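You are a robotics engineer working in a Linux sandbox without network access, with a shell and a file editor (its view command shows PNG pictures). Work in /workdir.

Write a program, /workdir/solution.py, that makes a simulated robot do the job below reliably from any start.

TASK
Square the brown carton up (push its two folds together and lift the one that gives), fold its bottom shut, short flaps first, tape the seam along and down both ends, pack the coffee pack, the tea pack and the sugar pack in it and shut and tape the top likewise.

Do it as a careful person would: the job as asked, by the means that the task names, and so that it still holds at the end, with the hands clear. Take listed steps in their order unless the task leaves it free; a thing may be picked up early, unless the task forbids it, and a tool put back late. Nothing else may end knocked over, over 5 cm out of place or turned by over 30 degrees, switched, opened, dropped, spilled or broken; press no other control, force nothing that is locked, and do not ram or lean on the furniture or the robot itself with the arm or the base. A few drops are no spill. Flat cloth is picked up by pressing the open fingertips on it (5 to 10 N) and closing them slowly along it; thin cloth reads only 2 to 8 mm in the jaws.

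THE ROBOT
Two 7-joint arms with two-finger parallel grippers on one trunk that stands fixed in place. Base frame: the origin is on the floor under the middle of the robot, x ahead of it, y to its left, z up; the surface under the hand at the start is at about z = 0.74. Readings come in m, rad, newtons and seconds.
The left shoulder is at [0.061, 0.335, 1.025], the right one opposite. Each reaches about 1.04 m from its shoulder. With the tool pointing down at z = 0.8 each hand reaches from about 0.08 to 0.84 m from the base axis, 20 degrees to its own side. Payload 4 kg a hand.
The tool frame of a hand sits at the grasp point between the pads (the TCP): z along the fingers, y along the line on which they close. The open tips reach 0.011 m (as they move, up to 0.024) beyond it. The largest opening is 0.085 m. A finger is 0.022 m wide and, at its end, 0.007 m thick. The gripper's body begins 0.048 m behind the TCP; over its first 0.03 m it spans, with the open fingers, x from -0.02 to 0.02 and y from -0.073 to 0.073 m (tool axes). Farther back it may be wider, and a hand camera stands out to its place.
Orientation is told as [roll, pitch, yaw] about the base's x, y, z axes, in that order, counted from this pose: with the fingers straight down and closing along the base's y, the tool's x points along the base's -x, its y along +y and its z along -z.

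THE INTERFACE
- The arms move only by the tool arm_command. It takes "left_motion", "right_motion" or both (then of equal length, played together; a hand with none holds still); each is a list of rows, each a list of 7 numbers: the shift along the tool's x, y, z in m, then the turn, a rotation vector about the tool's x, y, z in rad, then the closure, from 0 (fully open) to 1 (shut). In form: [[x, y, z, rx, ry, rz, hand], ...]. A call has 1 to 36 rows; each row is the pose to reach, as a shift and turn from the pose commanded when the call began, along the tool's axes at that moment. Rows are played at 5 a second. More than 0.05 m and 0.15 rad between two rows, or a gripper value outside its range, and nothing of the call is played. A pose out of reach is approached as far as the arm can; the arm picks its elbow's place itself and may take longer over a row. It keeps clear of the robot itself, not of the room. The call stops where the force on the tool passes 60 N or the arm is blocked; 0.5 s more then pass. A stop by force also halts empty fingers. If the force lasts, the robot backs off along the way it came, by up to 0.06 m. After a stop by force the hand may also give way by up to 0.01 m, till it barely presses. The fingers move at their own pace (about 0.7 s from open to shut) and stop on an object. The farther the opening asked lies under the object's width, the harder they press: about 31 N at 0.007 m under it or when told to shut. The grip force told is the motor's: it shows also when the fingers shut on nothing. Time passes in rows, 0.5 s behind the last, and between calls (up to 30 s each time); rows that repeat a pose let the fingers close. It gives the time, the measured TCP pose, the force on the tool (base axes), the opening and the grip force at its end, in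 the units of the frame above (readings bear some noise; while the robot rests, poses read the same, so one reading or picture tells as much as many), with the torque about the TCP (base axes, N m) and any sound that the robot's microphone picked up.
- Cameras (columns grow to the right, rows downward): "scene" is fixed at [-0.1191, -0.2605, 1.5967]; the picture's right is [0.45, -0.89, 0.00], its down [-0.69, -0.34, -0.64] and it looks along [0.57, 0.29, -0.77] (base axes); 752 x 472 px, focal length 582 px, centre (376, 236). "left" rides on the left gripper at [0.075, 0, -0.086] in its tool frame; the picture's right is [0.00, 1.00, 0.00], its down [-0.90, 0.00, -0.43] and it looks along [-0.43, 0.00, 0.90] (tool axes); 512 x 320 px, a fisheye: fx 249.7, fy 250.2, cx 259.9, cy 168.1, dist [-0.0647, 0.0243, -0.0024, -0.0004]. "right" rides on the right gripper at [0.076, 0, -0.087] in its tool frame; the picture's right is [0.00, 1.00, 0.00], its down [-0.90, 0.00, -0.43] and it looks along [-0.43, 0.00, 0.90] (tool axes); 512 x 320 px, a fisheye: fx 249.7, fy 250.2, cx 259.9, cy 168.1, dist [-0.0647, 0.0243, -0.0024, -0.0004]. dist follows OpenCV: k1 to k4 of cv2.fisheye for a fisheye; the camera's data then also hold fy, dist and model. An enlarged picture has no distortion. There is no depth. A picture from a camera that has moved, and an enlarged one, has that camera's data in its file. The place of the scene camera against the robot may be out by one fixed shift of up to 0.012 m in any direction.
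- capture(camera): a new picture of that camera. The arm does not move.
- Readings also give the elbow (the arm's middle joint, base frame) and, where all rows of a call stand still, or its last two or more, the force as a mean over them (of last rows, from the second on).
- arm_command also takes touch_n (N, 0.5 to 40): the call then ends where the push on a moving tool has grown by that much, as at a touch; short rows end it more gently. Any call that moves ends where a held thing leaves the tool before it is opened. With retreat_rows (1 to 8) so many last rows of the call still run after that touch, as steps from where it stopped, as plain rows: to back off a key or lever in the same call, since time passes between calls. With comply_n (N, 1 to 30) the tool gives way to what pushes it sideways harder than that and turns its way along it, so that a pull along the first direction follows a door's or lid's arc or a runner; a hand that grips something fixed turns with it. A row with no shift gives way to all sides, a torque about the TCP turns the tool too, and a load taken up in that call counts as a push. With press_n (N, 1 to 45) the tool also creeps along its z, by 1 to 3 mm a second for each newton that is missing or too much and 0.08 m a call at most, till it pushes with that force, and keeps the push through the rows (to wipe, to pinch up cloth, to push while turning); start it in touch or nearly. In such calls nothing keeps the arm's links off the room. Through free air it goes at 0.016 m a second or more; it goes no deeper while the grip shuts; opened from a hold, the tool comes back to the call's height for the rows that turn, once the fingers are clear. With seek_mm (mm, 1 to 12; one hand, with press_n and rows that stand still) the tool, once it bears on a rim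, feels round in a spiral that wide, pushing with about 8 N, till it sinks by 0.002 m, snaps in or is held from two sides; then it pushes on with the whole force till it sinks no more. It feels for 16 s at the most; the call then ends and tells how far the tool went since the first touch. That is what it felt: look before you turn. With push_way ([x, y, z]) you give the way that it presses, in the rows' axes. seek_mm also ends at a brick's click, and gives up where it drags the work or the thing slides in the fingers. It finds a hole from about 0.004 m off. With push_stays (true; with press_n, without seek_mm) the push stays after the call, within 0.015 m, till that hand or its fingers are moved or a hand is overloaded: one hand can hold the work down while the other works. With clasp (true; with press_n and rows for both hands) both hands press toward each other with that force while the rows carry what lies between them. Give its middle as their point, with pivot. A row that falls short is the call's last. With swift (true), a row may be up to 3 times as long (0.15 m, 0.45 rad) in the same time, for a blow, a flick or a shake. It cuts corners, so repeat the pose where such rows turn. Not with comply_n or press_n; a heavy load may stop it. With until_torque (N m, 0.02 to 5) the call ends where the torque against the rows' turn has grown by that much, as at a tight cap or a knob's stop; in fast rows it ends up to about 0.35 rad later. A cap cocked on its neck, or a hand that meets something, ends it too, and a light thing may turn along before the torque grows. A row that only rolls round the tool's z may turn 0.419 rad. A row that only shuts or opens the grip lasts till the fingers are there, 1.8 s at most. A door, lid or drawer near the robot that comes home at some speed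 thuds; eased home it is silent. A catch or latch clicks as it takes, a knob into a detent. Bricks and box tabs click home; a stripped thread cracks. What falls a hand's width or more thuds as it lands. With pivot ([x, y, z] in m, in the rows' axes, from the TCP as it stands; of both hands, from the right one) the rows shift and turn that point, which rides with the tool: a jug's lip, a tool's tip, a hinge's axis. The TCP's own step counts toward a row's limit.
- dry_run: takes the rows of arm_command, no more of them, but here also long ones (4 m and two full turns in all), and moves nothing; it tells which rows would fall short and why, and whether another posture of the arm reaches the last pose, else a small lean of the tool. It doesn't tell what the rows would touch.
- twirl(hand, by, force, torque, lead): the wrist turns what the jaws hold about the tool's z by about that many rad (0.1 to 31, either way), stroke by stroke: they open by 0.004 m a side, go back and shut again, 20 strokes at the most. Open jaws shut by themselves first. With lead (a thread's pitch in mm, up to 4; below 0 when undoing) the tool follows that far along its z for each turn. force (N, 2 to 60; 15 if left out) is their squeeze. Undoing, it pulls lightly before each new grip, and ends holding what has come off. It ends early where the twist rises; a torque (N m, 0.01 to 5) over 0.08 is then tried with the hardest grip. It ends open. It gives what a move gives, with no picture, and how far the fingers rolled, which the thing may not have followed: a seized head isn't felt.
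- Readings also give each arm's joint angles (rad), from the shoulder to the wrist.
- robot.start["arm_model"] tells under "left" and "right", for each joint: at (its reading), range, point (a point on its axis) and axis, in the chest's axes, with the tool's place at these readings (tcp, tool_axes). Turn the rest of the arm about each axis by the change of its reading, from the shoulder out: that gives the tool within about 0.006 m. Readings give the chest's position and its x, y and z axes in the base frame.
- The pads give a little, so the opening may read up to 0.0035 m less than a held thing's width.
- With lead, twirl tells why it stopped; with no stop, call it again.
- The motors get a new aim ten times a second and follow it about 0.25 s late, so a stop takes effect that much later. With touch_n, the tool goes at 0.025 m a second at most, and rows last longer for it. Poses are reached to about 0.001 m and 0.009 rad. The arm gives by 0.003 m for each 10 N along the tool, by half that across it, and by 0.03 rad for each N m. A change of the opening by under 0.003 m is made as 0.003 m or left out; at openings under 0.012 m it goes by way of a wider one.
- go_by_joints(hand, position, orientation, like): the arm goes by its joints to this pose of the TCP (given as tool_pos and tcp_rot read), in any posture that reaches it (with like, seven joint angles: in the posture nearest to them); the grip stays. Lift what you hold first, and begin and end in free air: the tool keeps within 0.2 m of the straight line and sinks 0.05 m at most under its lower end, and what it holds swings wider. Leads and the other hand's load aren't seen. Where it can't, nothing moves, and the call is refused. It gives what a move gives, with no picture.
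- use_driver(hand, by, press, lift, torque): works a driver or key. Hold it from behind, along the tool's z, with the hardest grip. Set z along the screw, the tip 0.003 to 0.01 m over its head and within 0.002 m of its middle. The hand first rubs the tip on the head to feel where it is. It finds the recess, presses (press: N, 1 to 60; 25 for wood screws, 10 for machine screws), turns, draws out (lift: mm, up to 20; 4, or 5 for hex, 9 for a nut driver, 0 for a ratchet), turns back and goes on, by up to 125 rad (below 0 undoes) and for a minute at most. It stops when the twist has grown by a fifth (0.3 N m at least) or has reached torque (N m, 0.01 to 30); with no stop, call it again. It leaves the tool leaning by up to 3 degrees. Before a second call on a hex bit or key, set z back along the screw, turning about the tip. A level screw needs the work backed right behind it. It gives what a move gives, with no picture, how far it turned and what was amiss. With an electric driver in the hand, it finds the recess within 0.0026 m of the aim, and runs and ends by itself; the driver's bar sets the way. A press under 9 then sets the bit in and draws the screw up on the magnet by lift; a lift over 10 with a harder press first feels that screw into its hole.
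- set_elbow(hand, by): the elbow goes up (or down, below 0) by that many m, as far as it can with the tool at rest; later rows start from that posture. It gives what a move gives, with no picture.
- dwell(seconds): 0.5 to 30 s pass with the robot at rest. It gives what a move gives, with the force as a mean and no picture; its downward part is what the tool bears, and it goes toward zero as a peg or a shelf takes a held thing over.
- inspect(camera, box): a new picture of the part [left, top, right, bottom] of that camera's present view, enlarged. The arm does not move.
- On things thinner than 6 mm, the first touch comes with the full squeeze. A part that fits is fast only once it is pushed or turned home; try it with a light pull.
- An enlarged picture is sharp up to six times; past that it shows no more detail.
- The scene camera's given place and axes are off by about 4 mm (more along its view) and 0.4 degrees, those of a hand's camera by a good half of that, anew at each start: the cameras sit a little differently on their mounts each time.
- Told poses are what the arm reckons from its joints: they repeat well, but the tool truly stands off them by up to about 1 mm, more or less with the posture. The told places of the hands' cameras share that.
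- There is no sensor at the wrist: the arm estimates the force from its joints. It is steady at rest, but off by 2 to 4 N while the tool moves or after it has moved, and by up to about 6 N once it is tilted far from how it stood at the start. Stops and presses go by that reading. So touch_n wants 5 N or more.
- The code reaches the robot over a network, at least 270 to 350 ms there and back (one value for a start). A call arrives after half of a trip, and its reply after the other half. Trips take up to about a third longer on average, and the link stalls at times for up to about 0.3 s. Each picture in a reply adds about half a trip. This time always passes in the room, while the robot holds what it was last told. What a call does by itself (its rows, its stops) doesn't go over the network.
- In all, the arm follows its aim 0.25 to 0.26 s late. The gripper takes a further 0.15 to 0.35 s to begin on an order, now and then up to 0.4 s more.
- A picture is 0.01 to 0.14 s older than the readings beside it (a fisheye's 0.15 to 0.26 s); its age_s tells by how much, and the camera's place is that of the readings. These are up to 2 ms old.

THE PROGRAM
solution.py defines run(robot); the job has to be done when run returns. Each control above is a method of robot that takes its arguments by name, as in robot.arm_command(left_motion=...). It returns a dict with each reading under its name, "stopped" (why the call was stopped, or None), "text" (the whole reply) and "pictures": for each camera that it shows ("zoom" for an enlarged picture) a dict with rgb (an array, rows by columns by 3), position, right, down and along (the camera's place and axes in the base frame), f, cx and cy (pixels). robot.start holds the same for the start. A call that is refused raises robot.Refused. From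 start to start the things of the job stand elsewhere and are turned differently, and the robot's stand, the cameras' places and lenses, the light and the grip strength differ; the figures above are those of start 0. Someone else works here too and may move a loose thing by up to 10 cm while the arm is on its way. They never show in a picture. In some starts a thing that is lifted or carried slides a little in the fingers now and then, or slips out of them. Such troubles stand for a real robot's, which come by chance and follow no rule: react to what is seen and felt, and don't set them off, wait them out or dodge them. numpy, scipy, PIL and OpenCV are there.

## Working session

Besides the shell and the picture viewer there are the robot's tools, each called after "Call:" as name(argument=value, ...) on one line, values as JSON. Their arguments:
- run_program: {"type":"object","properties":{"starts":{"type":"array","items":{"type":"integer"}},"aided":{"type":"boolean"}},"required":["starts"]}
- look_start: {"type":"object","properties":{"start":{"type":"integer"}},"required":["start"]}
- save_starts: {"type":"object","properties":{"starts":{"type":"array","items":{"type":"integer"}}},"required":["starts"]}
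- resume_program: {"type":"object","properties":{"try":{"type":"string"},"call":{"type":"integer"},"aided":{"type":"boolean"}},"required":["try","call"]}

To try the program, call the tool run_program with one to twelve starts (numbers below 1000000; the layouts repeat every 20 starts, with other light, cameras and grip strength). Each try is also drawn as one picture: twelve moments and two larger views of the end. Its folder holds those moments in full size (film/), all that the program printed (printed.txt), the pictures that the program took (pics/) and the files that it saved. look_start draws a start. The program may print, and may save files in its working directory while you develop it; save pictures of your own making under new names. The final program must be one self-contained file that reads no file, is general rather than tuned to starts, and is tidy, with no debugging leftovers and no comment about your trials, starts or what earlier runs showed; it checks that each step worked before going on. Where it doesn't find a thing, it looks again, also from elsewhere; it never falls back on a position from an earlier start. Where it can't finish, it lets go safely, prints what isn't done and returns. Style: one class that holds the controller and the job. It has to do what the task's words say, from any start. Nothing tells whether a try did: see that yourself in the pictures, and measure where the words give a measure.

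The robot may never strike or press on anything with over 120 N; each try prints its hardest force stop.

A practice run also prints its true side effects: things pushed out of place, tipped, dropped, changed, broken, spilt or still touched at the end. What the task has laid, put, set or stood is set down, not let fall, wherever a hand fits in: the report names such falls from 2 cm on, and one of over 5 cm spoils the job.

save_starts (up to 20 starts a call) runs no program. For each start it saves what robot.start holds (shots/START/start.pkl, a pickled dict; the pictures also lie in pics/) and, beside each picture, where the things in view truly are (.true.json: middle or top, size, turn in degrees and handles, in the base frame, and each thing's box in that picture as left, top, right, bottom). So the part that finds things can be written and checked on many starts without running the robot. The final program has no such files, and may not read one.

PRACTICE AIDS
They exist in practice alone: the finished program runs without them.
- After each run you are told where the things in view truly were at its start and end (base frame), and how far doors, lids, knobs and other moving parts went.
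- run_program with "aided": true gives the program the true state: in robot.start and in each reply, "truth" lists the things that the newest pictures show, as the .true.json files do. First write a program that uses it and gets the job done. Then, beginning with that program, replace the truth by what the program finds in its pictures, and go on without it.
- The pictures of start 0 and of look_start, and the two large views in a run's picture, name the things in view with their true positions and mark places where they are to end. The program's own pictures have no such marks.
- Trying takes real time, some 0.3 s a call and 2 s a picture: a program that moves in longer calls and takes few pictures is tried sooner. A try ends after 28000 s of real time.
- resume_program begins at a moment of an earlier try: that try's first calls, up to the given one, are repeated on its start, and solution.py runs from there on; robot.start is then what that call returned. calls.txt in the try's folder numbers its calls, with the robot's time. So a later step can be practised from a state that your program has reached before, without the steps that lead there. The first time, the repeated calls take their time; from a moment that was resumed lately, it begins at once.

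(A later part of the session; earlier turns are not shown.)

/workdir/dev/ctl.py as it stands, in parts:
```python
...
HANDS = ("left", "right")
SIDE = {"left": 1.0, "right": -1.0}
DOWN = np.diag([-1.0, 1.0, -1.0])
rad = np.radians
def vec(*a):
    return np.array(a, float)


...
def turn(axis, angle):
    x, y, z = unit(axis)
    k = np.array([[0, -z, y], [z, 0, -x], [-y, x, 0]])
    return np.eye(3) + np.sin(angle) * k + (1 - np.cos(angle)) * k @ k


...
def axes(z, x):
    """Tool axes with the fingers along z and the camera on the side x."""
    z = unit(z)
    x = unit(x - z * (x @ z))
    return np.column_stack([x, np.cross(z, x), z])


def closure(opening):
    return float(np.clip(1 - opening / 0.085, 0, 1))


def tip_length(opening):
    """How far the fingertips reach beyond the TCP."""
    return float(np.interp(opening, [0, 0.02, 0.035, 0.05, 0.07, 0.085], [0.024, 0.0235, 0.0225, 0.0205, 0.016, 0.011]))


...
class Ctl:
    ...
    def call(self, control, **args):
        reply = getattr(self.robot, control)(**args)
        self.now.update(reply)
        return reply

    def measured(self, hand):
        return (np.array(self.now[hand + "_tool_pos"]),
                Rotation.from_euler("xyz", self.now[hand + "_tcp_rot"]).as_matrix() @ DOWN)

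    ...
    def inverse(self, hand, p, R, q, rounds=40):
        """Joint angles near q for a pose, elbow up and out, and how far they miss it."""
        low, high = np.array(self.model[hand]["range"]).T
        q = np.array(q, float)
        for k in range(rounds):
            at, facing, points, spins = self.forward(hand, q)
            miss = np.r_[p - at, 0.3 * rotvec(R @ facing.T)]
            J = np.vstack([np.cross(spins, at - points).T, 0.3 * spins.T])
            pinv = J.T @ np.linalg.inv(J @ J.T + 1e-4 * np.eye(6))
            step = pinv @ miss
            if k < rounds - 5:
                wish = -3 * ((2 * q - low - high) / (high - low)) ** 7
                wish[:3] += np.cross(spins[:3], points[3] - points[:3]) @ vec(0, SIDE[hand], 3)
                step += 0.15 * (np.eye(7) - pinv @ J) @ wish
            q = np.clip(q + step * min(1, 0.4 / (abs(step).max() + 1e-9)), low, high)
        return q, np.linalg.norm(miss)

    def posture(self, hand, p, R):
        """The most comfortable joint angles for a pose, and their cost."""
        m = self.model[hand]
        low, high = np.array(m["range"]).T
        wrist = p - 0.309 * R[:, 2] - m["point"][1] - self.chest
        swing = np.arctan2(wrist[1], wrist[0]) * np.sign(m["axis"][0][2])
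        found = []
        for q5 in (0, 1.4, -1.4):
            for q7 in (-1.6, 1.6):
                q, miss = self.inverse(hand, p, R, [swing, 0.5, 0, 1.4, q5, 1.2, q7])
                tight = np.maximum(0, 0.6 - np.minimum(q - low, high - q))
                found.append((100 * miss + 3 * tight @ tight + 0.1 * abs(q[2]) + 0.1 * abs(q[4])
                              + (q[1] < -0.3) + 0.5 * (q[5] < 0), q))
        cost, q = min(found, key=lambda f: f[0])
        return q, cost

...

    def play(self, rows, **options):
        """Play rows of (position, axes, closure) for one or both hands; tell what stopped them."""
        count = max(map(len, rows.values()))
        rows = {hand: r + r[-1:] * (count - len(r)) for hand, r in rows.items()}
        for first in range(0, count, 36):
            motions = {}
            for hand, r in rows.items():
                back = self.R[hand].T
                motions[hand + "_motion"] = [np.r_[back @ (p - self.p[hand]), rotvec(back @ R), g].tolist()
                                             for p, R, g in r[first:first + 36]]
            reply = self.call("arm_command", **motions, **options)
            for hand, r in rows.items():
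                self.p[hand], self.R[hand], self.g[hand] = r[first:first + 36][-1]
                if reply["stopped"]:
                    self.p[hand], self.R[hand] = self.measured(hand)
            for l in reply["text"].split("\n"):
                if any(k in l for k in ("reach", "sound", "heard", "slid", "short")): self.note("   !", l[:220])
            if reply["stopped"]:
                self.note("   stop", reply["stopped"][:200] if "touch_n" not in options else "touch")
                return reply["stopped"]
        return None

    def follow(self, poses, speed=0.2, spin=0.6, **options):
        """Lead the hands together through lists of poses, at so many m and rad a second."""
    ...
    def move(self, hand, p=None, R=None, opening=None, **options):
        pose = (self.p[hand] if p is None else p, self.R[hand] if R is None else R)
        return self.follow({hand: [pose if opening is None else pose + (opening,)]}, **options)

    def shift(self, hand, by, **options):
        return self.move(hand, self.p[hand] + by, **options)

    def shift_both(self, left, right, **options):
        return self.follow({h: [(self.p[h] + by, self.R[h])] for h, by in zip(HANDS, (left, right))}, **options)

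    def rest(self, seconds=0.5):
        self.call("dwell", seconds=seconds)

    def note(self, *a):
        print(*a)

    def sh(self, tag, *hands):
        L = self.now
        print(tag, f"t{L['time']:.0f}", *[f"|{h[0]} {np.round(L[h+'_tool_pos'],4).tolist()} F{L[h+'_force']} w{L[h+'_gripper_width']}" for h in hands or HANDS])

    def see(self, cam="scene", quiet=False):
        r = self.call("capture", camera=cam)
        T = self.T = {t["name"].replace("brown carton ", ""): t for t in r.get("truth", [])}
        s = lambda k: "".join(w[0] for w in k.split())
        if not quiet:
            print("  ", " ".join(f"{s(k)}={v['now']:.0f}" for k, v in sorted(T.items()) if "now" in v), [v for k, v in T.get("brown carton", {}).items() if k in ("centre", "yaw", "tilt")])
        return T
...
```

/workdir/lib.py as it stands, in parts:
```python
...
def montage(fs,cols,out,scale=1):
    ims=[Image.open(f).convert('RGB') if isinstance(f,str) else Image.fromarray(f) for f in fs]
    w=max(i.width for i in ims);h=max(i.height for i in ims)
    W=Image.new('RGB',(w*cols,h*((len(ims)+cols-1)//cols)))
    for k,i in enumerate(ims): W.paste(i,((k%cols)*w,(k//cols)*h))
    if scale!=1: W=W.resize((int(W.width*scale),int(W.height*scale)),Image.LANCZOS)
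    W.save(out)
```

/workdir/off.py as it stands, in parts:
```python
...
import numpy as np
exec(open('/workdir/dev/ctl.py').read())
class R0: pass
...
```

View /workdir/tmp/a.png

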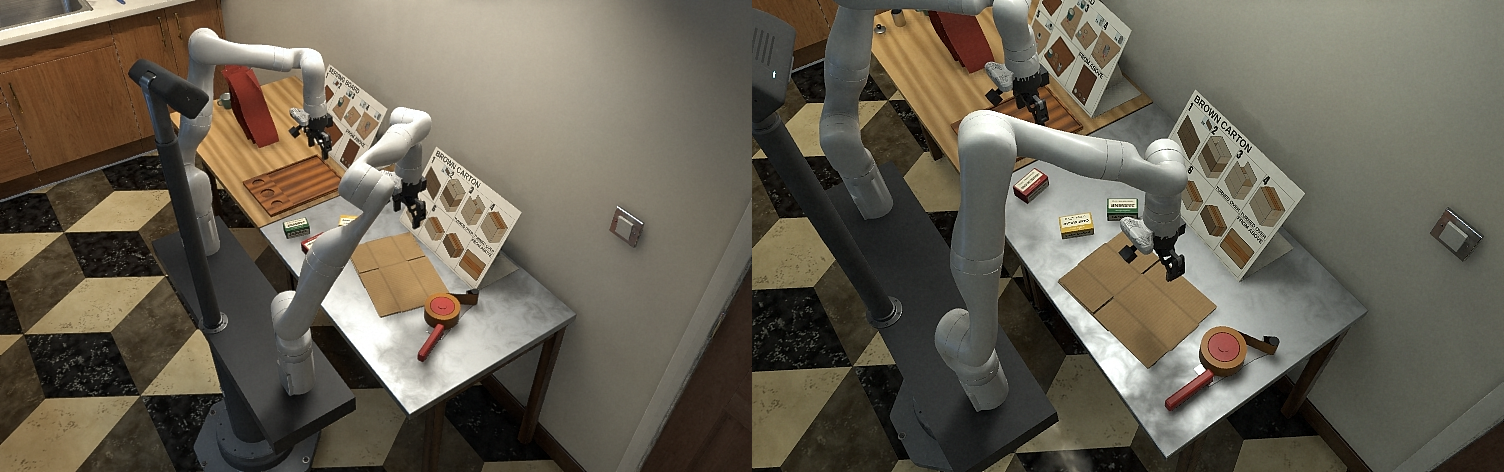

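```bash
cd /workdir && python3 - <<'EOF'
import re
s=open('dev/ctl.py').read()
a=s.index('    def posture'); b=s.index('    def play')
s=s[:a]+'''    def posture(self, hand, poses):
        """The joint angles from which a list of poses is followed most comfortably, and their cost."""
        m = self.model[hand]
        low, high = np.array(m["range"]).T
        p, R = poses[0][:2]
        wrist = p - 0.309 * R[:, 2] - m["point"][1] - self.chest
        swing = np.arctan2(wrist[1], wrist[0]) * np.sign(m["axis"][0][2])
        found = []
        for q5 in (0, 1.4, -1.4):
            for q7 in (-1.6, 1.6):
                first = q = self.inverse(hand, p, R, [swing, 0.5, 0, 1.4, q5, 1.2, q7])[0]
                costs = []
                for pose in poses:
                    q, miss = self.inverse(hand, pose[0], pose[1], q, 12)
                    tight = np.maximum(0, 0.6 - np.minimum(q - low, high - q))
                    costs.append(100 * miss + 3 * tight @ tight + 0.1 * abs(q[2]) + 0.1 * abs(q[4])
                                 + (q[1] < -0.3) + 0.5 * (q[5] < 0))
                found.append((max(costs), first))
        cost, q = min(found, key=lambda f: f[0])
        return q, cost

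    def reach(self, hand, pose, then=()):
        """Go through free air to a pose, in a posture that suits the poses to come."""
        p, R = pose[:2]
        q, cost = self.posture(hand, [pose, *then])
        reply = self.call("go_by_joints", hand=hand, position=p.tolist(), like=q.tolist(),
                          orientation=Rotation.from_matrix(R @ DOWN).as_euler("xyz").tolist())
        self.note("reach", hand, np.round(q, 1), round(cost, 2), reply["stopped"] or "")
        self.p[hand], self.R[hand] = self.measured(hand) if reply["stopped"] else (p, R)
        if len(pose) > 2 and closure(pose[2]) != self.g[hand]:
            self.move(hand, opening=pose[2])

'''+s[b:]
s=s.replace("vec(0, SIDE[hand], 3)","vec(0, 0.5 * SIDE[hand], 4)").replace("wish = -3 * ((2 * q - low - high) / (high - low)) ** 7","wish = -3 * ((2 * q - low - high) / (high - low)) ** 11")
s=s.replace('''f"{s(k)}={v['now']:.0f}" for k, v in sorted(T.items()) if "now" in v)''','''f"{s(k)}={v['now']:.0f}" for k, v in sorted(T.items()) if abs(v.get("now", 0)) > 1.5)''')
s=s.replace('''    def see(self''','''    def q(self):
        print("   q", *[np.round(self.now[h + "_joint angles"], 1).tolist() for h in HANDS])

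    def see(self''')
open('dev/ctl.py','w').write(s)
EOF
cat > dev/steps2.py <<'EOF'
TABLE = 0.74
class Job(Ctl):
    def both(self, poses, **options):
        return self.follow({h: poses(h) for h in HANDS}, **options)

    def roll_over(self, middle, half, z0, z1, roll0, roll1):
        """Clasp the carton's left and right walls and turn it about the line between the hands."""
        opening, squeeze, air = 0.045, -0.006, TABLE + 0.17
        def pose(hand, z, roll, tilt, gap):
            out = SIDE[hand] * Y
            level = turn(Y, rad(roll)) @ axes(-out, Z)
            upper = np.sign(level[2, 0])
            edge = middle + out * (half + gap) + z * Z + 0.011 * upper * level[:, 0]
            R = level @ turn(Y, -upper * rad(tilt))
            return edge - 0.011 * upper * R[:, 0] - tip_length(opening) * R[:, 2], R, opening
        rolls = np.linspace(roll0, roll1, 7)
        turning = lambda h: [pose(h, air, r, 0, squeeze) for r in rolls]
        for h in HANDS:
            self.reach(h, pose(h, z0 + 0.13, roll0, 30, 0.06), [pose(h, z0, roll0, 30, 0), *turning(h), pose(h, z1, roll1, 30, 0)])
        self.both(lambda h: [pose(h, z0, roll0, 30, 0.025)]); self.q()
        self.both(lambda h: [pose(h, z0, roll0, 30, squeeze)], speed=0.04); self.sh("clasp"); self.see()
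        self.both(lambda h: [pose(h, z0 + 0.04, roll0, 30, squeeze), pose(h, air, roll0, 15, squeeze), pose(h, air, roll0, 0, squeeze)], speed=0.1, spin=0.4); self.sh("up"); self.see(); self.q()
        self.both(turning, spin=0.5); self.sh("turned"); self.see(); self.q()
        self.both(lambda h: [pose(h, air, roll1, 15, squeeze), pose(h, z1 + 0.02, roll1, 30, squeeze)], speed=0.1, spin=0.4)
        self.both(lambda h: [pose(h, z1, roll1, 30, squeeze)], speed=0.04); self.sh("down"); self.see(); self.q()
        self.both(lambda h: [pose(h, z1, roll1, 30, 0.01)], speed=0.04)
        self.both(lambda h: [pose(h, z1, roll1, 30, 0.04), pose(h, z1 + 0.15, roll1, 30, 0.08)]); self.see()

    def spin(self, c, angle):
        R = axes(-Z, Y)
        p = c + 0.072 * X + (TABLE + 0.245 - 0.01) * Z
        at = lambda a, up: (c + turn(Z, a) @ (p - c) + up * Z, turn(Z, a) @ R)
        path = [at(a, 0.004) for a in np.linspace(0, angle, 7)]
        self.reach("left", at(0, 0.08) + (0.06,), path)
        self.move("left", *at(0, 0)); self.move("left", opening=0); self.sh("pinch", "left"); self.see()
        self.follow({"left": path + [at(angle, 0)]}, speed=0.08); self.see()
        self.move("left", opening=0.04); self.shift("left", 0.06 * Z); self.see()

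    def short_flaps(self, c, rim, over=138):
        def pose(hand, angle, up=0.0):
            out = SIDE[hand] * X
            a, lean = rad(angle), rad(12)
            R = axes(-Z * np.cos(lean) - out * np.sin(lean), out)
            along, face = -out * np.sin(a) + Z * np.cos(a), out * np.cos(a) + Z * np.sin(a)
            corner = np.interp(angle, [68, 88], [-0.011, 0.011])
            at = c + 0.1 * out + (rim - 0.0035 + up) * Z + np.interp(angle, [68, 88], [0.056, 0.042]) * along + 0.0035 * face
            return at - corner * R[:, 0] - tip_length(0) * R[:, 2], R, 0.0
        for h in HANDS:
            self.reach(h, pose(h, -20, 0.08))
        self.both(lambda h: [pose(h, -20)])
        for angles in (range(-10, 50, 10), range(50, 100, 10), [*range(100, over, 10), over]):
            self.both(lambda h: [pose(h, a) for a in angles], speed=0.05); self.sh(angles[-1]); self.see()
        self.both(lambda h: [pose(h, a) for a in range(over - 10, 70, -10)], speed=0.05)
        self.shift_both(0.13 * Z, 0.13 * Z); self.see()
EOF
cat > mk.sh <<'EOF'
#!/bin/bash
cat dev/ctl.py dev/steps2.py dev/$1 > solution.py
EOF
cat > dev/r.py <<'EOF'
def run(robot):
    j=Job(robot)
    j.shift_both(0.1*Z,0.1*Z)
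    c=vec(0.454,0.0165,0)
    j.roll_over(c,0.1035,TABLE+0.0735,TABLE+0.1225,30,120)
    j.shift('right',-0.1*Y)
    j.spin(c,np.pi/2)
    j.short_flaps(c,TABLE+0.173)
EOF
./mk.sh r.py
```

```text
(no output)
```

Call:
resume_program(try="015_start5", call=56, aided=true)

```text
start 5: the program crashed; ended at 192 s after 30 calls; force stops 0; side effects: none; picture: runs/016_start5/film.png
truly, at the start (base frame, m): brown carton middle [0.446, -0.056, 0.742], turned -76.0 degrees; coffee pack middle [0.324, 0.219, 0.76], turned 125.0 degrees; brown carton inside top [0.403, -0.067, 0.813], turned -76.0 degrees; tea pack middle [0.453, 0.131, 0.759], turned -40.0 degrees; sugar pack middle [0.668, 0.156, 0.756], turned 117.0 degrees; brown carton back wall middle [0.48, -0.191, 0.751], turned to 178.0 degrees (shut 90.0, open 0.0); brown carton back top flap middle [0.564, -0.17, 0.751], turned to 0.0 degrees (shut 90.0, open 0.0); brown carton back bottom flap middle [0.396, -0.212, 0.751], turned to 0.0 degrees (shut 90.0, open 0.0); brown carton front top flap middle [0.53, -0.035, 0.742], turned to 0.0 degrees (shut 90.0, open 0.0); carton leaflet middle [0.766, -0.149, 0.873], turned -92.0 degrees; brown carton left wall middle [0.438, -0.026, 0.748], turned to 2.0 degrees (shut 90.0, open 0.0); red tape gun middle [0.457, -0.407, 0.769], turned 0.0 degrees; brown carton left top flap middle [0.518, -0.006, 0.748], turned to 0.0 degrees (shut 90.0, open 0.0); brown carton front bottom flap middle [0.362, -0.077, 0.742], turned to 0.0 degrees (shut 90.0, open 0.0); brown carton left bottom flap middle [0.359, -0.047, 0.748], turned to 0.0 degrees (shut 90.0, open 0.0); serving board middle [0.48, 0.465, 0.748], turned -90.0 degrees
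truly, at the end (base frame, m): brown carton middle [0.447, -0.053, 0.861], turned 0.0 degrees; coffee pack middle [0.324, 0.219, 0.76], turned 125.0 degrees; tea pack middle [0.76, 0.201, 0.759], turned 0.0 degrees; sugar pack middle [0.668, 0.156, 0.756], turned 117.0 degrees; brown carton back bottom flap middle [0.468, 0.089, 0.948], turned to -0.1 degrees (shut 90.0, open 0.0); brown carton left bottom flap middle [0.357, 0.018, 0.944], turned to 1.5 degrees (shut 90.0, open 0.0); brown carton right bottom flap middle [0.559, 0.018, 0.944], turned to -0.0 degrees (shut 90.0, open 0.0); brown carton front bottom flap middle [0.447, -0.053, 0.948], turned to 0.1 degrees (shut 90.0, open 0.0); brown carton back wall middle [0.468, 0.089, 0.861], turned to 98.8 degrees (shut 90.0, open 0.0); brown carton left wall middle [0.356, 0.018, 0.861], turned to 81.2 degrees (shut 90.0, open 0.0); brown carton right wall middle [0.559, 0.018, 0.861], turned to 81.2 degrees (shut 90.0, open 0.0); brown carton back top flap middle [0.468, 0.089, 0.775], turned to 0.7 degrees (shut 90.0, open 0.0); red tape gun middle [0.457, -0.407, 0.769], turned 0.0 degrees; brown carton left top flap middle [0.356, 0.018, 0.779], turned to 0.0 degrees (shut 90.0, open 0.0); brown carton right top flap middle [0.559, 0.018, 0.779], turned to -0.0 degrees (shut 90.0, open 0.0); brown carton front top flap middle [0.447, -0.053, 0.775], turned to 0.4 degrees (shut 90.0, open 0.0)
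truly, parts that move: brown carton back wall turns from 90 (shut) to 0 (open) degrees: 178 at the start, 44.9 to 178 on the way, 98.8 at the end; brown carton back top flap turns from 90 (shut) to 0 (open) degrees: 0 at the start, 0 to 1.1 on the way, 0.7 at the end; brown carton back bottom flap turns from 90 (shut) to 0 (open) degrees: 0 at the start, -0.1 to 0 on the way, -0.1 at the end; brown carton front top flap turns from 90 (shut) to 0 (open) degrees: 0 at the start, 0 to 0.4 on the way, 0.4 at the end; brown carton left wall turns from 90 (shut) to 0 (open) degrees: 2 at the start, 2 to 135.1 on the way, 81.2 at the end; brown carton left top flap turns from 90 (shut) to 0 (open) degrees: 0 at the start, 0 to 0 on the way, 0 at the end; brown carton front bottom flap turns from 90 (shut) to 0 (open) degrees: 0 at the start, 0 to 0.1 on the way, 0.1 at the end; brown carton left bottom flap turns from 90 (shut) to 0 (open) degrees: 0 at the start, 0 to 1.5 on the way, 1.5 at the end
 -0.2, 1.7, -0.8, 1.3, 2.1] [-0.3, 1.0, -0.2, 1.7, -0.9, 1.2, 2.1]
clasp t150 |l [0.4615, 0.1437, 0.8239] F[-1.6, 11.5, -1.5] w0.0456 |r [0.4607, -0.1109, 0.8239] F[0.0, -9.9, 0.1] w0.0456
   bw=91 lw=89 rw=89 [[0.455, 0.018, 0.742], -90.0, 0]
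up t153 |l [0.4556, 0.1415, 0.9081] F[1.1, 14.0, -2.1] w0.0459 |r [0.4554, -0.1078, 0.9095] F[1.7, -10.9, -1.4] w0.0456
   bw=90 lw=90 rw=90 [[0.455, 0.017, 0.837], -90.0, 0]
   q [-0.6, 1.1, -0.4, 1.9, -1.1, 1.3, 2.4] [-0.5, 1.1, -0.4, 2.0, -1.2, 1.3, 2.4]
turned t158 |l [0.4553, 0.1412, 0.9087] F[-0.9, 12.9, -3.0] w0.0456 |r [0.4559, -0.1082, 0.9095] F[0.9, -10.4, 0.9] w0.0456
   bw=90 lw=90 rw=90 [[0.384, 0.016, 0.909], -90.0, 90]
   q [-0.4, 1.1, -0.2, 1.9, -1.2, 1.5, 0.9] [-0.4, 1.1, -0.2, 2.0, -1.3, 1.4, 0.9]
down t163 |l [0.445, 0.144, 0.8678] F[0.6, 12.2, -2.5] w0.0456 |r [0.4452, -0.1104, 0.8677] F[2.6, -10.8, 2.0] w0.0456
   bw=90 lw=90 rw=90 [[0.384, 0.017, 0.862], -90.0, 90]
   q [-0.4, 1.0, -0.1, 2.4, -1.8, 1.3, 1.5] [-0.3, 1.0, -0.2, 2.5, -1.9, 1.3, 1.5]
   stop stopped in row 2 (left hand): the held thing left the tool; the commanded pose is now the measured one
   bw=90 lw=90 rw=90 [[0.381, 0.017, 0.861], -90.0, 90]
reach left [ 0.6  0.6  0.1  0.9 -0.1  1.6 -2.1] 0.97 
pinch t182 |l [0.5261, 0.017, 0.9751] F[0.2, 1.3, -0.2] w0.0037
   bw=92 lw=88 rw=88 [[0.383, 0.009, 0.861], -90.0, 90]
   bw=99 lw=81 rw=81 [[0.447, -0.053, 0.861], 0.0, 90]
   bw=99 lw=81 rw=81 [[0.447, -0.053, 0.861], 0.0, 90]
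Traceback (most recent call last):
  File "solution.py", line 270, in run
    j.short_flaps(c,TABLE+0.173)
    ~~~~~~~~~~~~~^^^^^^^^^^^^^^^
  File "solution.py", line 257, in short_flaps
    self.reach(h, pose(h, -20, 0.08))
    ~~~~~~~~~~^^^^^^^^^^^^^^^^^^^^^^^
  File "solution.py", line 132, in reach
    reply = self.call("go_by_joints", hand=hand, position=p.tolist(), like=q.tolist(),
  File "solution.py", line 66, in call
    reply = getattr(self.robot, control)(**args)
Refused: it found no way there; nothing moved
```

```bash
cd /workdir && tail -32 runs/016_start5/calls.txt | tr '\n' ';'; python3 - <<'EOF'
s=open('dev/steps2.py').read()
s=s.replace("out = SIDE[hand] * X\n            a, lean = rad(angle), rad(12)","out = SIDE[hand] * Y\n            a, lean = rad(angle), rad(15)")
s+='''
    def long_flaps(self, c, rim):
        def pose(hand, angle, up=0.0):
            out = SIDE[hand] * Y
            a, lean = rad(angle), rad(25)
            R = axes(-Z * np.cos(lean) - out * np.sin(lean), out)
            along, face = -out * np.sin(a) + Z * np.cos(a), out * np.cos(a) + Z * np.sin(a)
            corner = np.interp(angle, [58, 72], [-0.011, 0.011])
            at = c + 0.07 * out + (rim + up) * Z + np.interp(angle, [58, 72], [0.052, 0.032]) * along + 0.0035 * face
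            return at - corner * R[:, 0] - tip_length(0.04) * R[:, 2], R, 0.04
        for h in HANDS:
            self.reach(h, pose(h, -20, 0.08))
        self.both(lambda h: [pose(h, -20)])
        for angles in (range(-10, 50, 10), range(50, 100, 10)):
            self.both(lambda h: [pose(h, a) for a in angles], speed=0.05); self.sh(angles[-1]); self.see()
        self.shift_both(-0.003 * Z, -0.003 * Z); self.sh("press"); self.see()
'''
open('dev/steps2.py','w').write(s)
EOF
cat > dev/r.py <<'EOF'
def run(robot):
    j=Job(robot)
    c=vec(0.4535,0.017,0)
    j.see(); j.rest(10); j.see()
    j.short_flaps(c,TABLE+0.173)
    j.rest(10); j.see()
EOF
./mk.sh r.py
```

```text
54 117.4 s capture;55 119.4 s arm_command;56 119.7 s capture;57 121.4 s arm_command;58 131.4 s go_by_joints;59 132.6 s arm_command;60 145.3 s go_by_joints;61 146.7 s arm_command;62 148.5 s arm_command;63 150.1 s arm_command;64 150.4 s capture;65 153.4 s arm_command;66 153.7 s capture;67 158.5 s arm_command;68 158.8 s capture;69 161.4 s arm_command;70 162.8 s arm_command;71 163.1 s capture;72 164.5 s arm_command;73 166.5 s arm_command;74 166.8 s capture;75 168.4 s arm_command;76 177.9 s go_by_joints;77 179.3 s arm_command;78 180.5 s arm_command;79 182.3 s arm_command;80 182.6 s capture;81 187.6 s arm_command;82 187.9 s capture;83 189.5 s arm_command;84 190.7 s arm_command;85 191.0 s capture;
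```

Call:
resume_program(try="016_start5", call=74, aided=true)

```text
start 5: the program ran to its end; ended at 223 s after 19 calls; force stops 0; side effects: none; picture: runs/017_start5/film.png
truly, at the start (base frame, m): brown carton middle [0.446, -0.056, 0.742], turned -76.0 degrees; coffee pack middle [0.324, 0.219, 0.76], turned 125.0 degrees; brown carton inside top [0.403, -0.067, 0.813], turned -76.0 degrees; tea pack middle [0.453, 0.131, 0.759], turned -40.0 degrees; sugar pack middle [0.668, 0.156, 0.756], turned 117.0 degrees; brown carton back wall middle [0.48, -0.191, 0.751], turned to 178.0 degrees (shut 90.0, open 0.0); brown carton back top flap middle [0.564, -0.17, 0.751], turned to 0.0 degrees (shut 90.0, open 0.0); brown carton back bottom flap middle [0.396, -0.212, 0.751], turned to 0.0 degrees (shut 90.0, open 0.0); brown carton front top flap middle [0.53, -0.035, 0.742], turned to 0.0 degrees (shut 90.0, open 0.0); carton leaflet middle [0.766, -0.149, 0.873], turned -92.0 degrees; brown carton left wall middle [0.438, -0.026, 0.748], turned to 2.0 degrees (shut 90.0, open 0.0); red tape gun middle [0.457, -0.407, 0.769], turned 0.0 degrees; brown carton left top flap middle [0.518, -0.006, 0.748], turned to 0.0 degrees (shut 90.0, open 0.0); brown carton front bottom flap middle [0.362, -0.077, 0.742], turned to 0.0 degrees (shut 90.0, open 0.0); brown carton left bottom flap middle [0.359, -0.047, 0.748], turned to 0.0 degrees (shut 90.0, open 0.0); serving board middle [0.48, 0.465, 0.748], turned -90.0 degrees
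truly, at the end (base frame, m): brown carton middle [0.382, 0.017, 0.861], turned -90.0 degrees; coffee pack middle [0.324, 0.219, 0.76], turned 125.0 degrees; brown carton inside top [0.453, 0.018, 0.906], turned -90.0 degrees; tea pack middle [0.76, 0.201, 0.759], turned 0.0 degrees; sugar pack middle [0.668, 0.156, 0.756], turned 117.0 degrees; brown carton right bottom flap middle [0.454, -0.052, 0.921], turned to 68.5 degrees (shut 90.0, open 0.0); brown carton left bottom flap middle [0.453, 0.086, 0.922], turned to 68.0 degrees (shut 90.0, open 0.0); brown carton front bottom flap middle [0.382, 0.017, 0.948], turned to 0.1 degrees (shut 90.0, open 0.0); brown carton back bottom flap middle [0.525, 0.017, 0.948], turned to 0.0 degrees (shut 90.0, open 0.0); brown carton right wall middle [0.454, -0.085, 0.861], turned to 89.3 degrees (shut 90.0, open 0.0); brown carton left wall middle [0.453, 0.119, 0.861], turned to 89.3 degrees (shut 90.0, open 0.0); brown carton back wall middle [0.525, 0.017, 0.861], turned to 90.7 degrees (shut 90.0, open 0.0); brown carton right top flap middle [0.454, -0.085, 0.779], turned to -0.0 degrees (shut 90.0, open 0.0); brown carton left top flap middle [0.453, 0.119, 0.779], turned to 0.0 degrees (shut 90.0, open 0.0); brown carton front top flap middle [0.382, 0.017, 0.775], turned to 0.8 degrees (shut 90.0, open 0.0); brown carton back top flap middle [0.525, 0.017, 0.775], turned to 0.4 degrees (shut 90.0, open 0.0)
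truly, parts that move: brown carton back wall turns from 90 (shut) to 0 (open) degrees: 178 at the start, 89.9 to 178 on the way, 90.7 at the end; brown carton back top flap turns from 90 (shut) to 0 (open) degrees: 0 at the start, 0 to 0.8 on the way, 0.4 at the end; brown carton back bottom flap turns from 90 (shut) to 0 (open) degrees: 0 at the start, 0 to 0 on the way, 0 at the end; brown carton front top flap turns from 90 (shut) to 0 (open) degrees: 0 at the start, 0 to 0.8 on the way, 0.8 at the end; brown carton left wall turns from 90 (shut) to 0 (open) degrees: 2 at the start, 2 to 90.1 on the way, 89.3 at the end; brown carton left top flap turns from 90 (shut) to 0 (open) degrees: 0 at the start, 0 to 0 on the way, 0 at the end; brown carton front bottom flap turns from 90 (shut) to 0 (open) degrees: 0 at the start, 0 to 0.1 on the way, 0.1 at the end; brown carton left bottom flap turns from 90 (shut) to 0 (open) degrees: 0 at the start, 0 to 128.7 on the way, 68 at the end
   bw=90 lw=90 rw=90 [[0.381, 0.017, 0.861], -90.0, 90]
   bw=90 lw=90 rw=90 [[0.381, 0.017, 0.861], -90.0, 90]
reach left [ 0.2  0.2  0.   1.6 -0.3  1.3 -1.7] 0.03 
reach right [ 0.3  0.3  0.   1.5 -0.3  1.3 -1.8] 0.03 
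40 t202 |l [0.4537, 0.1018, 0.9751] F[-0.1, 5.6, 1.0] w0.0 |r [0.4541, -0.0681, 0.9755] F[1.9, -3.9, 0.5] w0.0
   bw=91 lbf=37 lw=89 rbf=38 rw=89 [[0.382, 0.017, 0.861], -90.0, 90]
90 t205 |l [0.4539, 0.0714, 0.9403] F[-0.6, 2.8, 3.7] w0.0 |r [0.4541, -0.0371, 0.9402] F[0.8, -2.2, 4.7] w0.0
   bw=91 lbf=84 lw=89 rbf=85 rw=89 [[0.382, 0.017, 0.861], -90.0, 90]
138 t207 |l [0.4534, 0.0789, 0.9082] F[0.5, -2.0, 2.3] w0.0 |r [0.4534, -0.0457, 0.9073] F[0.9, 1.8, 3.6] w0.0
   bw=91 lbf=129 lw=89 rbf=130 rw=89 [[0.382, 0.017, 0.861], -90.0, 90]
   bw=91 lbf=68 lw=89 rbf=68 rw=89 [[0.382, 0.017, 0.861], -90.0, 90]
   bw=91 lbf=68 lw=89 rbf=68 rw=89 [[0.382, 0.017, 0.861], -90.0, 90]
```

```bash
cd /workdir && tail -12 runs/017_start5/calls.txt | tr '\n' ';'; cat > dev/r.py <<'EOF'
def run(robot):
    j=Job(robot)
    c=vec(0.4535,0.017,0); rim=TABLE+0.173
    def pose(hand, angle, up=0.0):
            out = SIDE[hand] * Y
            a, lean = rad(angle), rad(15)
            R = axes(-Z * np.cos(lean) - out * np.sin(lean), out)
            along, face = -out * np.sin(a) + Z * np.cos(a), out * np.cos(a) + Z * np.sin(a)
            corner = np.interp(angle, [68, 88], [-0.011, 0.011])
            at = c + 0.1 * out + (rim - 0.0035 + up) * Z + np.interp(angle, [68, 88], [0.056, 0.042]) * along + 0.0035 * face
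            return at - corner * R[:, 0] - tip_length(0) * R[:, 2], R, 0.0
    for over,hold in ((138,8),(148,0),(158,0),(158,8)):
        j.both(lambda h:[pose(h,70,0.02)]+[pose(h,a) for a in [*range(70,over,10),over]],speed=0.08)
        if hold: j.rest(hold)
        j.sh((over,hold)); j.see()
        j.both(lambda h:[pose(h,a) for a in range(over,69,-10)]+[pose(h,70,0.03)],speed=0.08); j.see()
EOF
./mk.sh r.py
```

```text
82 200.1 s arm_command;83 202.1 s arm_command;84 202.4 s capture;85 204.8 s arm_command;86 205.1 s capture;87 207.1 s arm_command;88 207.4 s capture;89 209.6 s arm_command;90 211.2 s arm_command;91 211.5 s capture;92 222.5 s dwell;93 222.8 s capture;
```

Call:
resume_program(try="017_start5", call=91, aided=true)

```text
start 5: the program ran to its end; ended at 259 s after 18 calls; force stops 0; side effects: none; picture: runs/018_start5/film.png
truly, at the start (base frame, m): brown carton middle [0.446, -0.056, 0.742], turned -76.0 degrees; coffee pack middle [0.324, 0.219, 0.76], turned 125.0 degrees; brown carton inside top [0.403, -0.067, 0.813], turned -76.0 degrees; tea pack middle [0.453, 0.131, 0.759], turned -40.0 degrees; sugar pack middle [0.668, 0.156, 0.756], turned 117.0 degrees; brown carton back wall middle [0.48, -0.191, 0.751], turned to 178.0 degrees (shut 90.0, open 0.0); brown carton back top flap middle [0.564, -0.17, 0.751], turned to 0.0 degrees (shut 90.0, open 0.0); brown carton back bottom flap middle [0.396, -0.212, 0.751], turned to 0.0 degrees (shut 90.0, open 0.0); brown carton front top flap middle [0.53, -0.035, 0.742], turned to 0.0 degrees (shut 90.0, open 0.0); carton leaflet middle [0.766, -0.149, 0.873], turned -92.0 degrees; brown carton left wall middle [0.438, -0.026, 0.748], turned to 2.0 degrees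 (shut 90.0, open 0.0); red tape gun middle [0.457, -0.407, 0.769], turned 0.0 degrees; brown carton left top flap middle [0.518, -0.006, 0.748], turned to 0.0 degrees (shut 90.0, open 0.0); brown carton front bottom flap middle [0.362, -0.077, 0.742], turned to 0.0 degrees (shut 90.0, open 0.0); brown carton left bottom flap middle [0.359, -0.047, 0.748], turned to 0.0 degrees (shut 90.0, open 0.0); serving board middle [0.48, 0.465, 0.748], turned -90.0 degrees
truly, at the end (base frame, m): brown carton middle [0.382, 0.018, 0.861], turned -89.0 degrees; coffee pack middle [0.324, 0.219, 0.76], turned 125.0 degrees; brown carton inside top [0.453, 0.019, 0.906], turned -89.0 degrees; tea pack middle [0.76, 0.201, 0.759], turned 0.0 degrees; sugar pack middle [0.668, 0.156, 0.756], turned 117.0 degrees; brown carton right bottom flap middle [0.455, -0.049, 0.907], turned to 91.6 degrees (shut 90.0, open 0.0); brown carton left bottom flap middle [0.452, 0.083, 0.907], turned to 92.1 degrees (shut 90.0, open 0.0); brown carton back bottom flap middle [0.525, 0.016, 0.948], turned to 0.0 degrees (shut 90.0, open 0.0); brown carton front bottom flap middle [0.382, 0.018, 0.948], turned to 0.1 degrees (shut 90.0, open 0.0); brown carton right wall middle [0.455, -0.085, 0.861], turned to 88.3 degrees (shut 90.0, open 0.0); brown carton left wall middle [0.452, 0.119, 0.861], turned to 88.3 degrees (shut 90.0, open 0.0); brown carton back wall middle [0.525, 0.016, 0.861], turned to 91.7 degrees (shut 90.0, open 0.0); brown carton right top flap middle [0.455, -0.085, 0.779], turned to -0.0 degrees (shut 90.0, open 0.0); brown carton left top flap middle [0.452, 0.119, 0.779], turned to 0.0 degrees (shut 90.0, open 0.0); brown carton back top flap middle [0.525, 0.016,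 0.775], turned to 0.8 degrees (shut 90.0, open 0.0); brown carton front top flap middle [0.382, 0.018, 0.775], turned to 0.7 degrees (shut 90.0, open 0.0)
truly, parts that move: brown carton back wall turns from 90 (shut) to 0 (open) degrees: 178 at the start, 90.4 to 178 on the way, 91.7 at the end; brown carton back top flap turns from 90 (shut) to 0 (open) degrees: 0 at the start, 0 to 0.8 on the way, 0.8 at the end; brown carton back bottom flap turns from 90 (shut) to 0 (open) degrees: 0 at the start, 0 to 0 on the way, 0 at the end; brown carton front top flap turns from 90 (shut) to 0 (open) degrees: 0 at the start, 0 to 1 on the way, 0.7 at the end; brown carton left wall turns from 90 (shut) to 0 (open) degrees: 2 at the start, 2 to 89.6 on the way, 88.3 at the end; brown carton left top flap turns from 90 (shut) to 0 (open) degrees: 0 at the start, 0 to 0 on the way, 0 at the end; brown carton front bottom flap turns from 90 (shut) to 0 (open) degrees: 0 at the start, 0 to 0.1 on the way, 0.1 at the end; brown carton left bottom flap turns from 90 (shut) to 0 (open) degrees: 0 at the start, 0 to 151.9 on the way, 92.1 at the end
(138, 8) t224 |l [0.4532, 0.0805, 0.9062] F[-1.3, -1.3, 0.6] w0.0 |r [0.4538, -0.0465, 0.9066] F[2.3, 2.0, 2.1] w0.0
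   bw=91 lbf=132 lw=89 rbf=132 rw=89 [[0.381, 0.017, 0.861], -90.0, 90]
   bw=91 lbf=79 lw=89 rbf=79 rw=89 [[0.381, 0.017, 0.861], -90.0, 90]
(148, 0) t231 |l [0.4531, 0.0852, 0.902] F[0.1, -1.7, 1.0] w0.0 |r [0.4537, -0.052, 0.9021] F[1.2, 3.5, 1.8] w0.0
   bw=91 lbf=141 lw=89 rbf=141 rw=89 [[0.381, 0.017, 0.861], -90.0, 90]
   bw=91 lbf=82 lw=89 rbf=82 rw=89 [[0.381, 0.017, 0.861], -90.0, 90]
(158, 0) t238 |l [0.4524, 0.0918, 0.8977] F[-1.1, -2.4, -0.6] w0.0 |r [0.4537, -0.0591, 0.8978] F[0.8, 3.1, 1.4] w0.0
   bw=92 lbf=152 lw=88 rbf=152 rw=88 [[0.381, 0.017, 0.861], -89.0, 90]
   bw=92 lbf=87 lw=88 rbf=87 rw=88 [[0.382, 0.018, 0.861], -89.0, 90]
(158, 8) t255 |l [0.4531, 0.0925, 0.8977] F[-1.1, -1.3, -0.1] w0.0 |r [0.4533, -0.0583, 0.8976] F[1.7, 3.5, 1.4] w0.0
   bw=92 lbf=152 lw=88 rbf=151 rw=88 [[0.381, 0.018, 0.861], -89.0, 90]
   bw=92 lbf=92 lw=88 rbf=92 rw=88 [[0.382, 0.018, 0.861], -89.0, 90]
```

```bash
cd /workdir
python3 - <<'EOF'
s=open('dev/steps2.py').read()
s=s.replace("p = c + 0.072 * X + (TABLE + 0.245 - 0.01) * Z","p = c - 0.072 * X + (TABLE + 0.245 - 0.012) * Z")
open('dev/steps2.py','w').write(s)
EOF
cat > dev/r.py <<'EOF'
def run(robot):
    j=Job(robot)
    c=vec(0.4535,0.017,0); rim=TABLE+0.173
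    j.shift_both(0.07*Z,0.07*Z); j.shift_both(0.1*Y,-0.2*Y)
    j.spin(c,-np.pi/2)
    j.shift('left',0.08*Y)
    j.long_flaps(c,rim)
EOF
./mk.sh r.py; tail -1 runs/018_start5/calls.txt
```

```text
109 258.6 s capture
```

Call:
resume_program(try="018_start5", call=109, aided=true)

```text
start 5: the program ran to its end; ended at 296 s after 23 calls; force stops 0; side effects: carton back bottom is still touched; carton front bottom is still touched; picture: runs/019_start5/film.png
truly, at the start (base frame, m): brown carton middle [0.446, -0.056, 0.742], turned -76.0 degrees; coffee pack middle [0.324, 0.219, 0.76], turned 125.0 degrees; brown carton inside top [0.403, -0.067, 0.813], turned -76.0 degrees; tea pack middle [0.453, 0.131, 0.759], turned -40.0 degrees; sugar pack middle [0.668, 0.156, 0.756], turned 117.0 degrees; brown carton back wall middle [0.48, -0.191, 0.751], turned to 178.0 degrees (shut 90.0, open 0.0); brown carton back top flap middle [0.564, -0.17, 0.751], turned to 0.0 degrees (shut 90.0, open 0.0); brown carton back bottom flap middle [0.396, -0.212, 0.751], turned to 0.0 degrees (shut 90.0, open 0.0); brown carton front top flap middle [0.53, -0.035, 0.742], turned to 0.0 degrees (shut 90.0, open 0.0); carton leaflet middle [0.766, -0.149, 0.873], turned -92.0 degrees; brown carton left wall middle [0.438, -0.026, 0.748], turned to 2.0 degrees (shut 90.0, open 0.0); red tape gun middle [0.457, -0.407, 0.769], turned 0.0 degrees; brown carton left top flap middle [0.518, -0.006, 0.748], turned to 0.0 degrees (shut 90.0, open 0.0); brown carton front bottom flap middle [0.362, -0.077, 0.742], turned to 0.0 degrees (shut 90.0, open 0.0); brown carton left bottom flap middle [0.359, -0.047, 0.748], turned to 0.0 degrees (shut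 90.0, open 0.0); serving board middle [0.48, 0.465, 0.748], turned -90.0 degrees
truly, at the end (base frame, m): brown carton middle [0.454, 0.089, 0.861], turned 180.0 degrees; coffee pack middle [0.324, 0.219, 0.76], turned 125.0 degrees; brown carton inside top [0.454, 0.017, 0.906], turned 180.0 degrees; tea pack middle [0.76, 0.201, 0.759], turned 0.0 degrees; sugar pack middle [0.668, 0.156, 0.756], turned 117.0 degrees; brown carton front bottom flap middle [0.454, 0.053, 0.916], turned to 84.3 degrees (shut 90.0, open 0.0); brown carton back bottom flap middle [0.447, -0.019, 0.916], turned to 83.7 degrees (shut 90.0, open 0.0); brown carton left bottom flap middle [0.517, 0.018, 0.907], turned to 92.0 degrees (shut 90.0, open 0.0); brown carton right bottom flap middle [0.384, 0.016, 0.907], turned to 91.5 degrees (shut 90.0, open 0.0); brown carton back wall middle [0.447, -0.055, 0.861], turned to 92.8 degrees (shut 90.0, open 0.0); brown carton left wall middle [0.552, 0.017, 0.861], turned to 87.2 degrees (shut 90.0, open 0.0); brown carton right wall middle [0.349, 0.018, 0.861], turned to 87.2 degrees (shut 90.0, open 0.0); brown carton front top flap middle [0.454, 0.089, 0.775], turned to 0.6 degrees (shut 90.0, open 0.0); brown carton back top flap middle [0.447, -0.054, 0.775], turned to 0.9 degrees (shut 90.0, open 0.0); brown carton left top flap middle [0.552, 0.017, 0.779], turned to 0.0 degrees (shut 90.0, open 0.0); brown carton right top flap middle [0.349, 0.018, 0.779], turned to -0.0 degrees (shut 90.0, open 0.0)
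truly, parts that move: brown carton back wall turns from 90 (shut) to 0 (open) degrees: 178 at the start, 90.7 to 178 on the way, 92.8 at the end; brown carton back top flap turns from 90 (shut) to 0 (open) degrees: 0 at the start, 0 to 0.9 on the way, 0.9 at the end; brown carton back bottom flap turns from 90 (shut) to 0 (open) degrees: 0 at the start, 0 to 83.7 on the way, 83.7 at the end; brown carton front top flap turns from 90 (shut) to 0 (open) degrees: 0 at the start, 0 to 1 on the way, 0.6 at the end; brown carton left wall turns from 90 (shut) to 0 (open) degrees: 2 at the start, 2 to 89.3 on the way, 87.2 at the end; brown carton left top flap turns from 90 (shut) to 0 (open) degrees: 0 at the start, 0 to 0 on the way, 0 at the end; brown carton front bottom flap turns from 90 (shut) to 0 (open) degrees: 0 at the start, -0.1 to 84.3 on the way, 84.3 at the end; brown carton left bottom flap turns from 90 (shut) to 0 (open) degrees: 0 at the start, 0 to 151.9 on the way, 92 at the end
reach left [ 0.9  0.3  0.2  1.4 -0.1  1.4 -2.3] 0.03 
pinch t270 |l [0.3814, 0.0173, 0.9731] F[0.4, 1.0, -1.0] w0.0037
   bw=92 lbf=92 lw=88 rbf=92 rw=88 [[0.382, 0.018, 0.861], -90.0, 90]
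   bw=93 lbf=92 lw=87 rbf=92 rw=87 [[0.454, 0.089, 0.862], -180.0, 90]
   bw=93 lbf=92 lw=87 rbf=92 rw=87 [[0.453, 0.089, 0.861], 180.0, 90]
reach left [ 0.2  0.2  0.   1.6 -0.5  1.2 -1.6] 0.05 
reach right [ 0.3  0.3  0.1  1.6 -0.5  1.2 -1.7] 0.05 
40 t291 |l [0.454, 0.0787, 0.9712] F[-1.8, 8.1, -0.1] w0.0401 |r [0.4544, -0.0442, 0.9712] F[1.5, -6.6, 3.5] w0.0401
   bbf=36 bw=93 fbf=36 lbf=92 lw=87 rbf=92 rw=87 [[0.454, 0.089, 0.861], 180.0, 90]
90 t294 |l [0.4543, 0.0568, 0.945] F[-1.7, 6.7, 7.4] w0.0405 |r [0.4549, -0.0224, 0.9451] F[2.8, -6.3, 6.4] w0.0405
   bbf=79 bw=93 fbf=78 lbf=92 lw=87 rbf=92 rw=87 [[0.454, 0.089, 0.861], 180.0, 90]
press t295 |l [0.4545, 0.0562, 0.9419] F[-2.5, 5.6, 6.2] w0.0405 |r [0.4546, -0.0219, 0.9424] F[0.7, -4.1, 7.2] w0.0401
   bbf=84 bw=93 fbf=84 lbf=92 lw=87 rbf=92 rw=87 [[0.454, 0.089, 0.861], 180.0, 90]
```

```bash
cd /workdir && tail -1 runs/019_start5/calls.txt; sed -n '/^def run/,$p' runs/008_start5/solution.py; sed -n '/^def run/,$p' runs/009_start5/solution.py; ls runs/008_start5/pics runs/009_start5/pics | grep png | tr '\n' ' '
```

```text
132 295.4 s capture
def run(robot):
    b=B(robot); H=A(0.364,-0.425,0.769); xg=0.052
    Rg=frame(-Z,-Y); G=H+xg*X
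    reach(b,'right',G+0.15*Z,Rg,0.4); b.move('right',G+0.004*Z,v=.02); 
    b.take(robot.dwell(seconds=1)); sh(b,'right','before')
    b.move('right',g=1.); b.take(robot.dwell(seconds=1)); sh(b,'right','grip')
    b.move('right',G+0.2*Z,v=.015); b.take(robot.dwell(seconds=1)); sh(b,'right','lift')
    roller=A(0.2345-xg,0.0325,0.004)
    # left camera looks from the side
    p,R=b.cam_to('left',A(0.42,0.12,0.92),A(0.45,-0.13,0.78),-Z); reach(b,'left',p,R,0.)
    def pose(c,lean):
        R=rot(Y,-D(lean))@frame(Y,-X); return c-R@roller,R
    c=A(0.53,-0.13,0.752+0.012)
    p,R=pose(c+0.1*Z,20); b.move('right',p,R,v=.02,w=.08); b.take(robot.dwell(seconds=1)); sh(b,'right','upright'); print(b.last['right_joint angles'])
    robot.capture(camera='left')
    b.move('right',*pose(c+0.015*Z,20),v=.02)
    b.move('right',*pose(c-0.02*Z,20),v=.002,touch_n=8); sh(b,'right','touch')
    robot.capture(camera='left')
    for k in range(3):
        b.move('right',b.p['right']-0.03*X,v=.005); sh(b,'right','roll')
    robot.capture(camera='left'); robot.capture(camera='scene')
    b.move('right',b.p['right']+0.03*Z,v=.005); sh(b,'right','up')
    robot.capture(camera='left'); robot.capture(camera='scene')
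def run(robot):
    b=B(robot); xg=0.052
    roller=A(0.2345-xg,0.0325,0.004)
    p,R=b.cam_to('left',A(0.53,0.08,0.87),A(0.47,-0.13,0.76),-Z); b.move('left',p,R)
    def pose(c,lean):
        R=rot(Y,-D(lean))@frame(Y,-X); return c-R@roller,R
    c=A(0.5,-0.15,0.752+0.012)
    b.move('right',*pose(c+0.015*Z,10),v=.02)
    b.move('right',*pose(c,10),v=.005); sh(b,'right','0')
    for k in range(4):
        b.move('right',b.p['right']-0.0015*Z,v=.002); sh(b,'right','down')
    zoom(b,'left',c)
    for k in range(3):
        b.move('right',b.p['right']-0.02*X,v=.005); sh(b,'right','roll')
    zoom(b,'left',c-.03*X,80); zoom(b,'scene',c)
    b.move('right',b.p['right']+0.03*Z,v=.005); sh(b,'right','up')
    zoom(b,'left',c-.03*X,80); zoom(b,'scene',c)
000_left.png 000_right.png 000_scene.png 017_left.png 021_left.png 026_left.png 027_scene.png 029_left.png 030_scene.png 027_zoom.png 032_zoom.png 033_scene.png 034_zoom.png 036_zoom.png 037_zoom.png 
```

```bash
cd /workdir && ./t -c "
from lib import *
montage(['runs/009_start5/pics/027_zoom.png','runs/009_start5/pics/036_zoom.png'],2,'tmp/a.png')"
```

```text
(no output)
```

View /workdir/tmp/a.png

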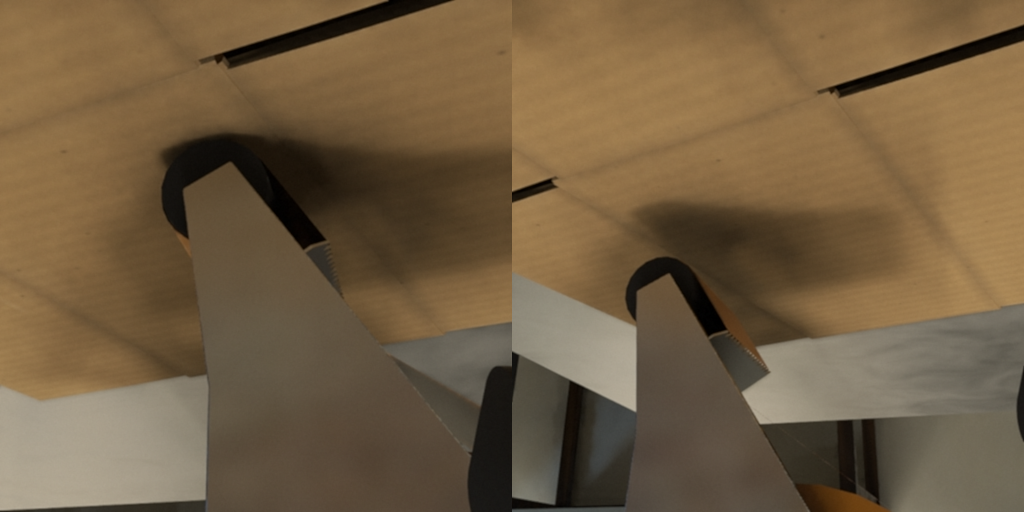

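```bash
cd /workdir && cat runs/009_start5/printed.txt | cut -c1-150; ./t -c "
from lib import *
montage(['runs/009_start5/pics/032_zoom.png','runs/009_start5/pics/034_zoom.png'],2,'tmp/a.png')"
```

```text
0 r [0.4997, -0.1533, 0.9524] F [3.7, 1.0, 3.1] T [0.19, 0.18, 0.42] w 0.0221 31.1
down r [0.4997, -0.153, 0.9523] F [3.3, 0.8, 6.1] T [0.16, 0.21, 0.38] w 0.0221 30.6
down r [0.4996, -0.152, 0.952] F [2.2, 1.1, 7.9] T [0.15, 0.23, 0.23] w 0.0221 30.6
down r [0.5001, -0.1519, 0.9519] F [1.9, 1.8, 10.6] T [0.01, 0.35, 0.22] w 0.0221 30.9
down r [0.4995, -0.1516, 0.9517] F [1.7, 1.4, 14.2] T [0.13, 0.23, 0.14] w 0.0221 30.9
roll r [0.4809, -0.1526, 0.9509] F [3.1, 1.7, 11.6] T [0.27, -0.19, -0.01] w 0.0221 31.1
roll r [0.4608, -0.1524, 0.9507] F [4.1, 1.9, 11.4] T [0.41, -0.18, 0.15] w 0.0221 31.1
roll r [0.4407, -0.152, 0.9502] F [4.3, 1.6, 10.8] T [0.2, -0.14, 0.25] w 0.0221 31.1
up r [0.4401, -0.1538, 0.9734] F [2.2, 1.8, -5.8] T [0.32, 0.08, 0.43] w 0.0221 30.9
```

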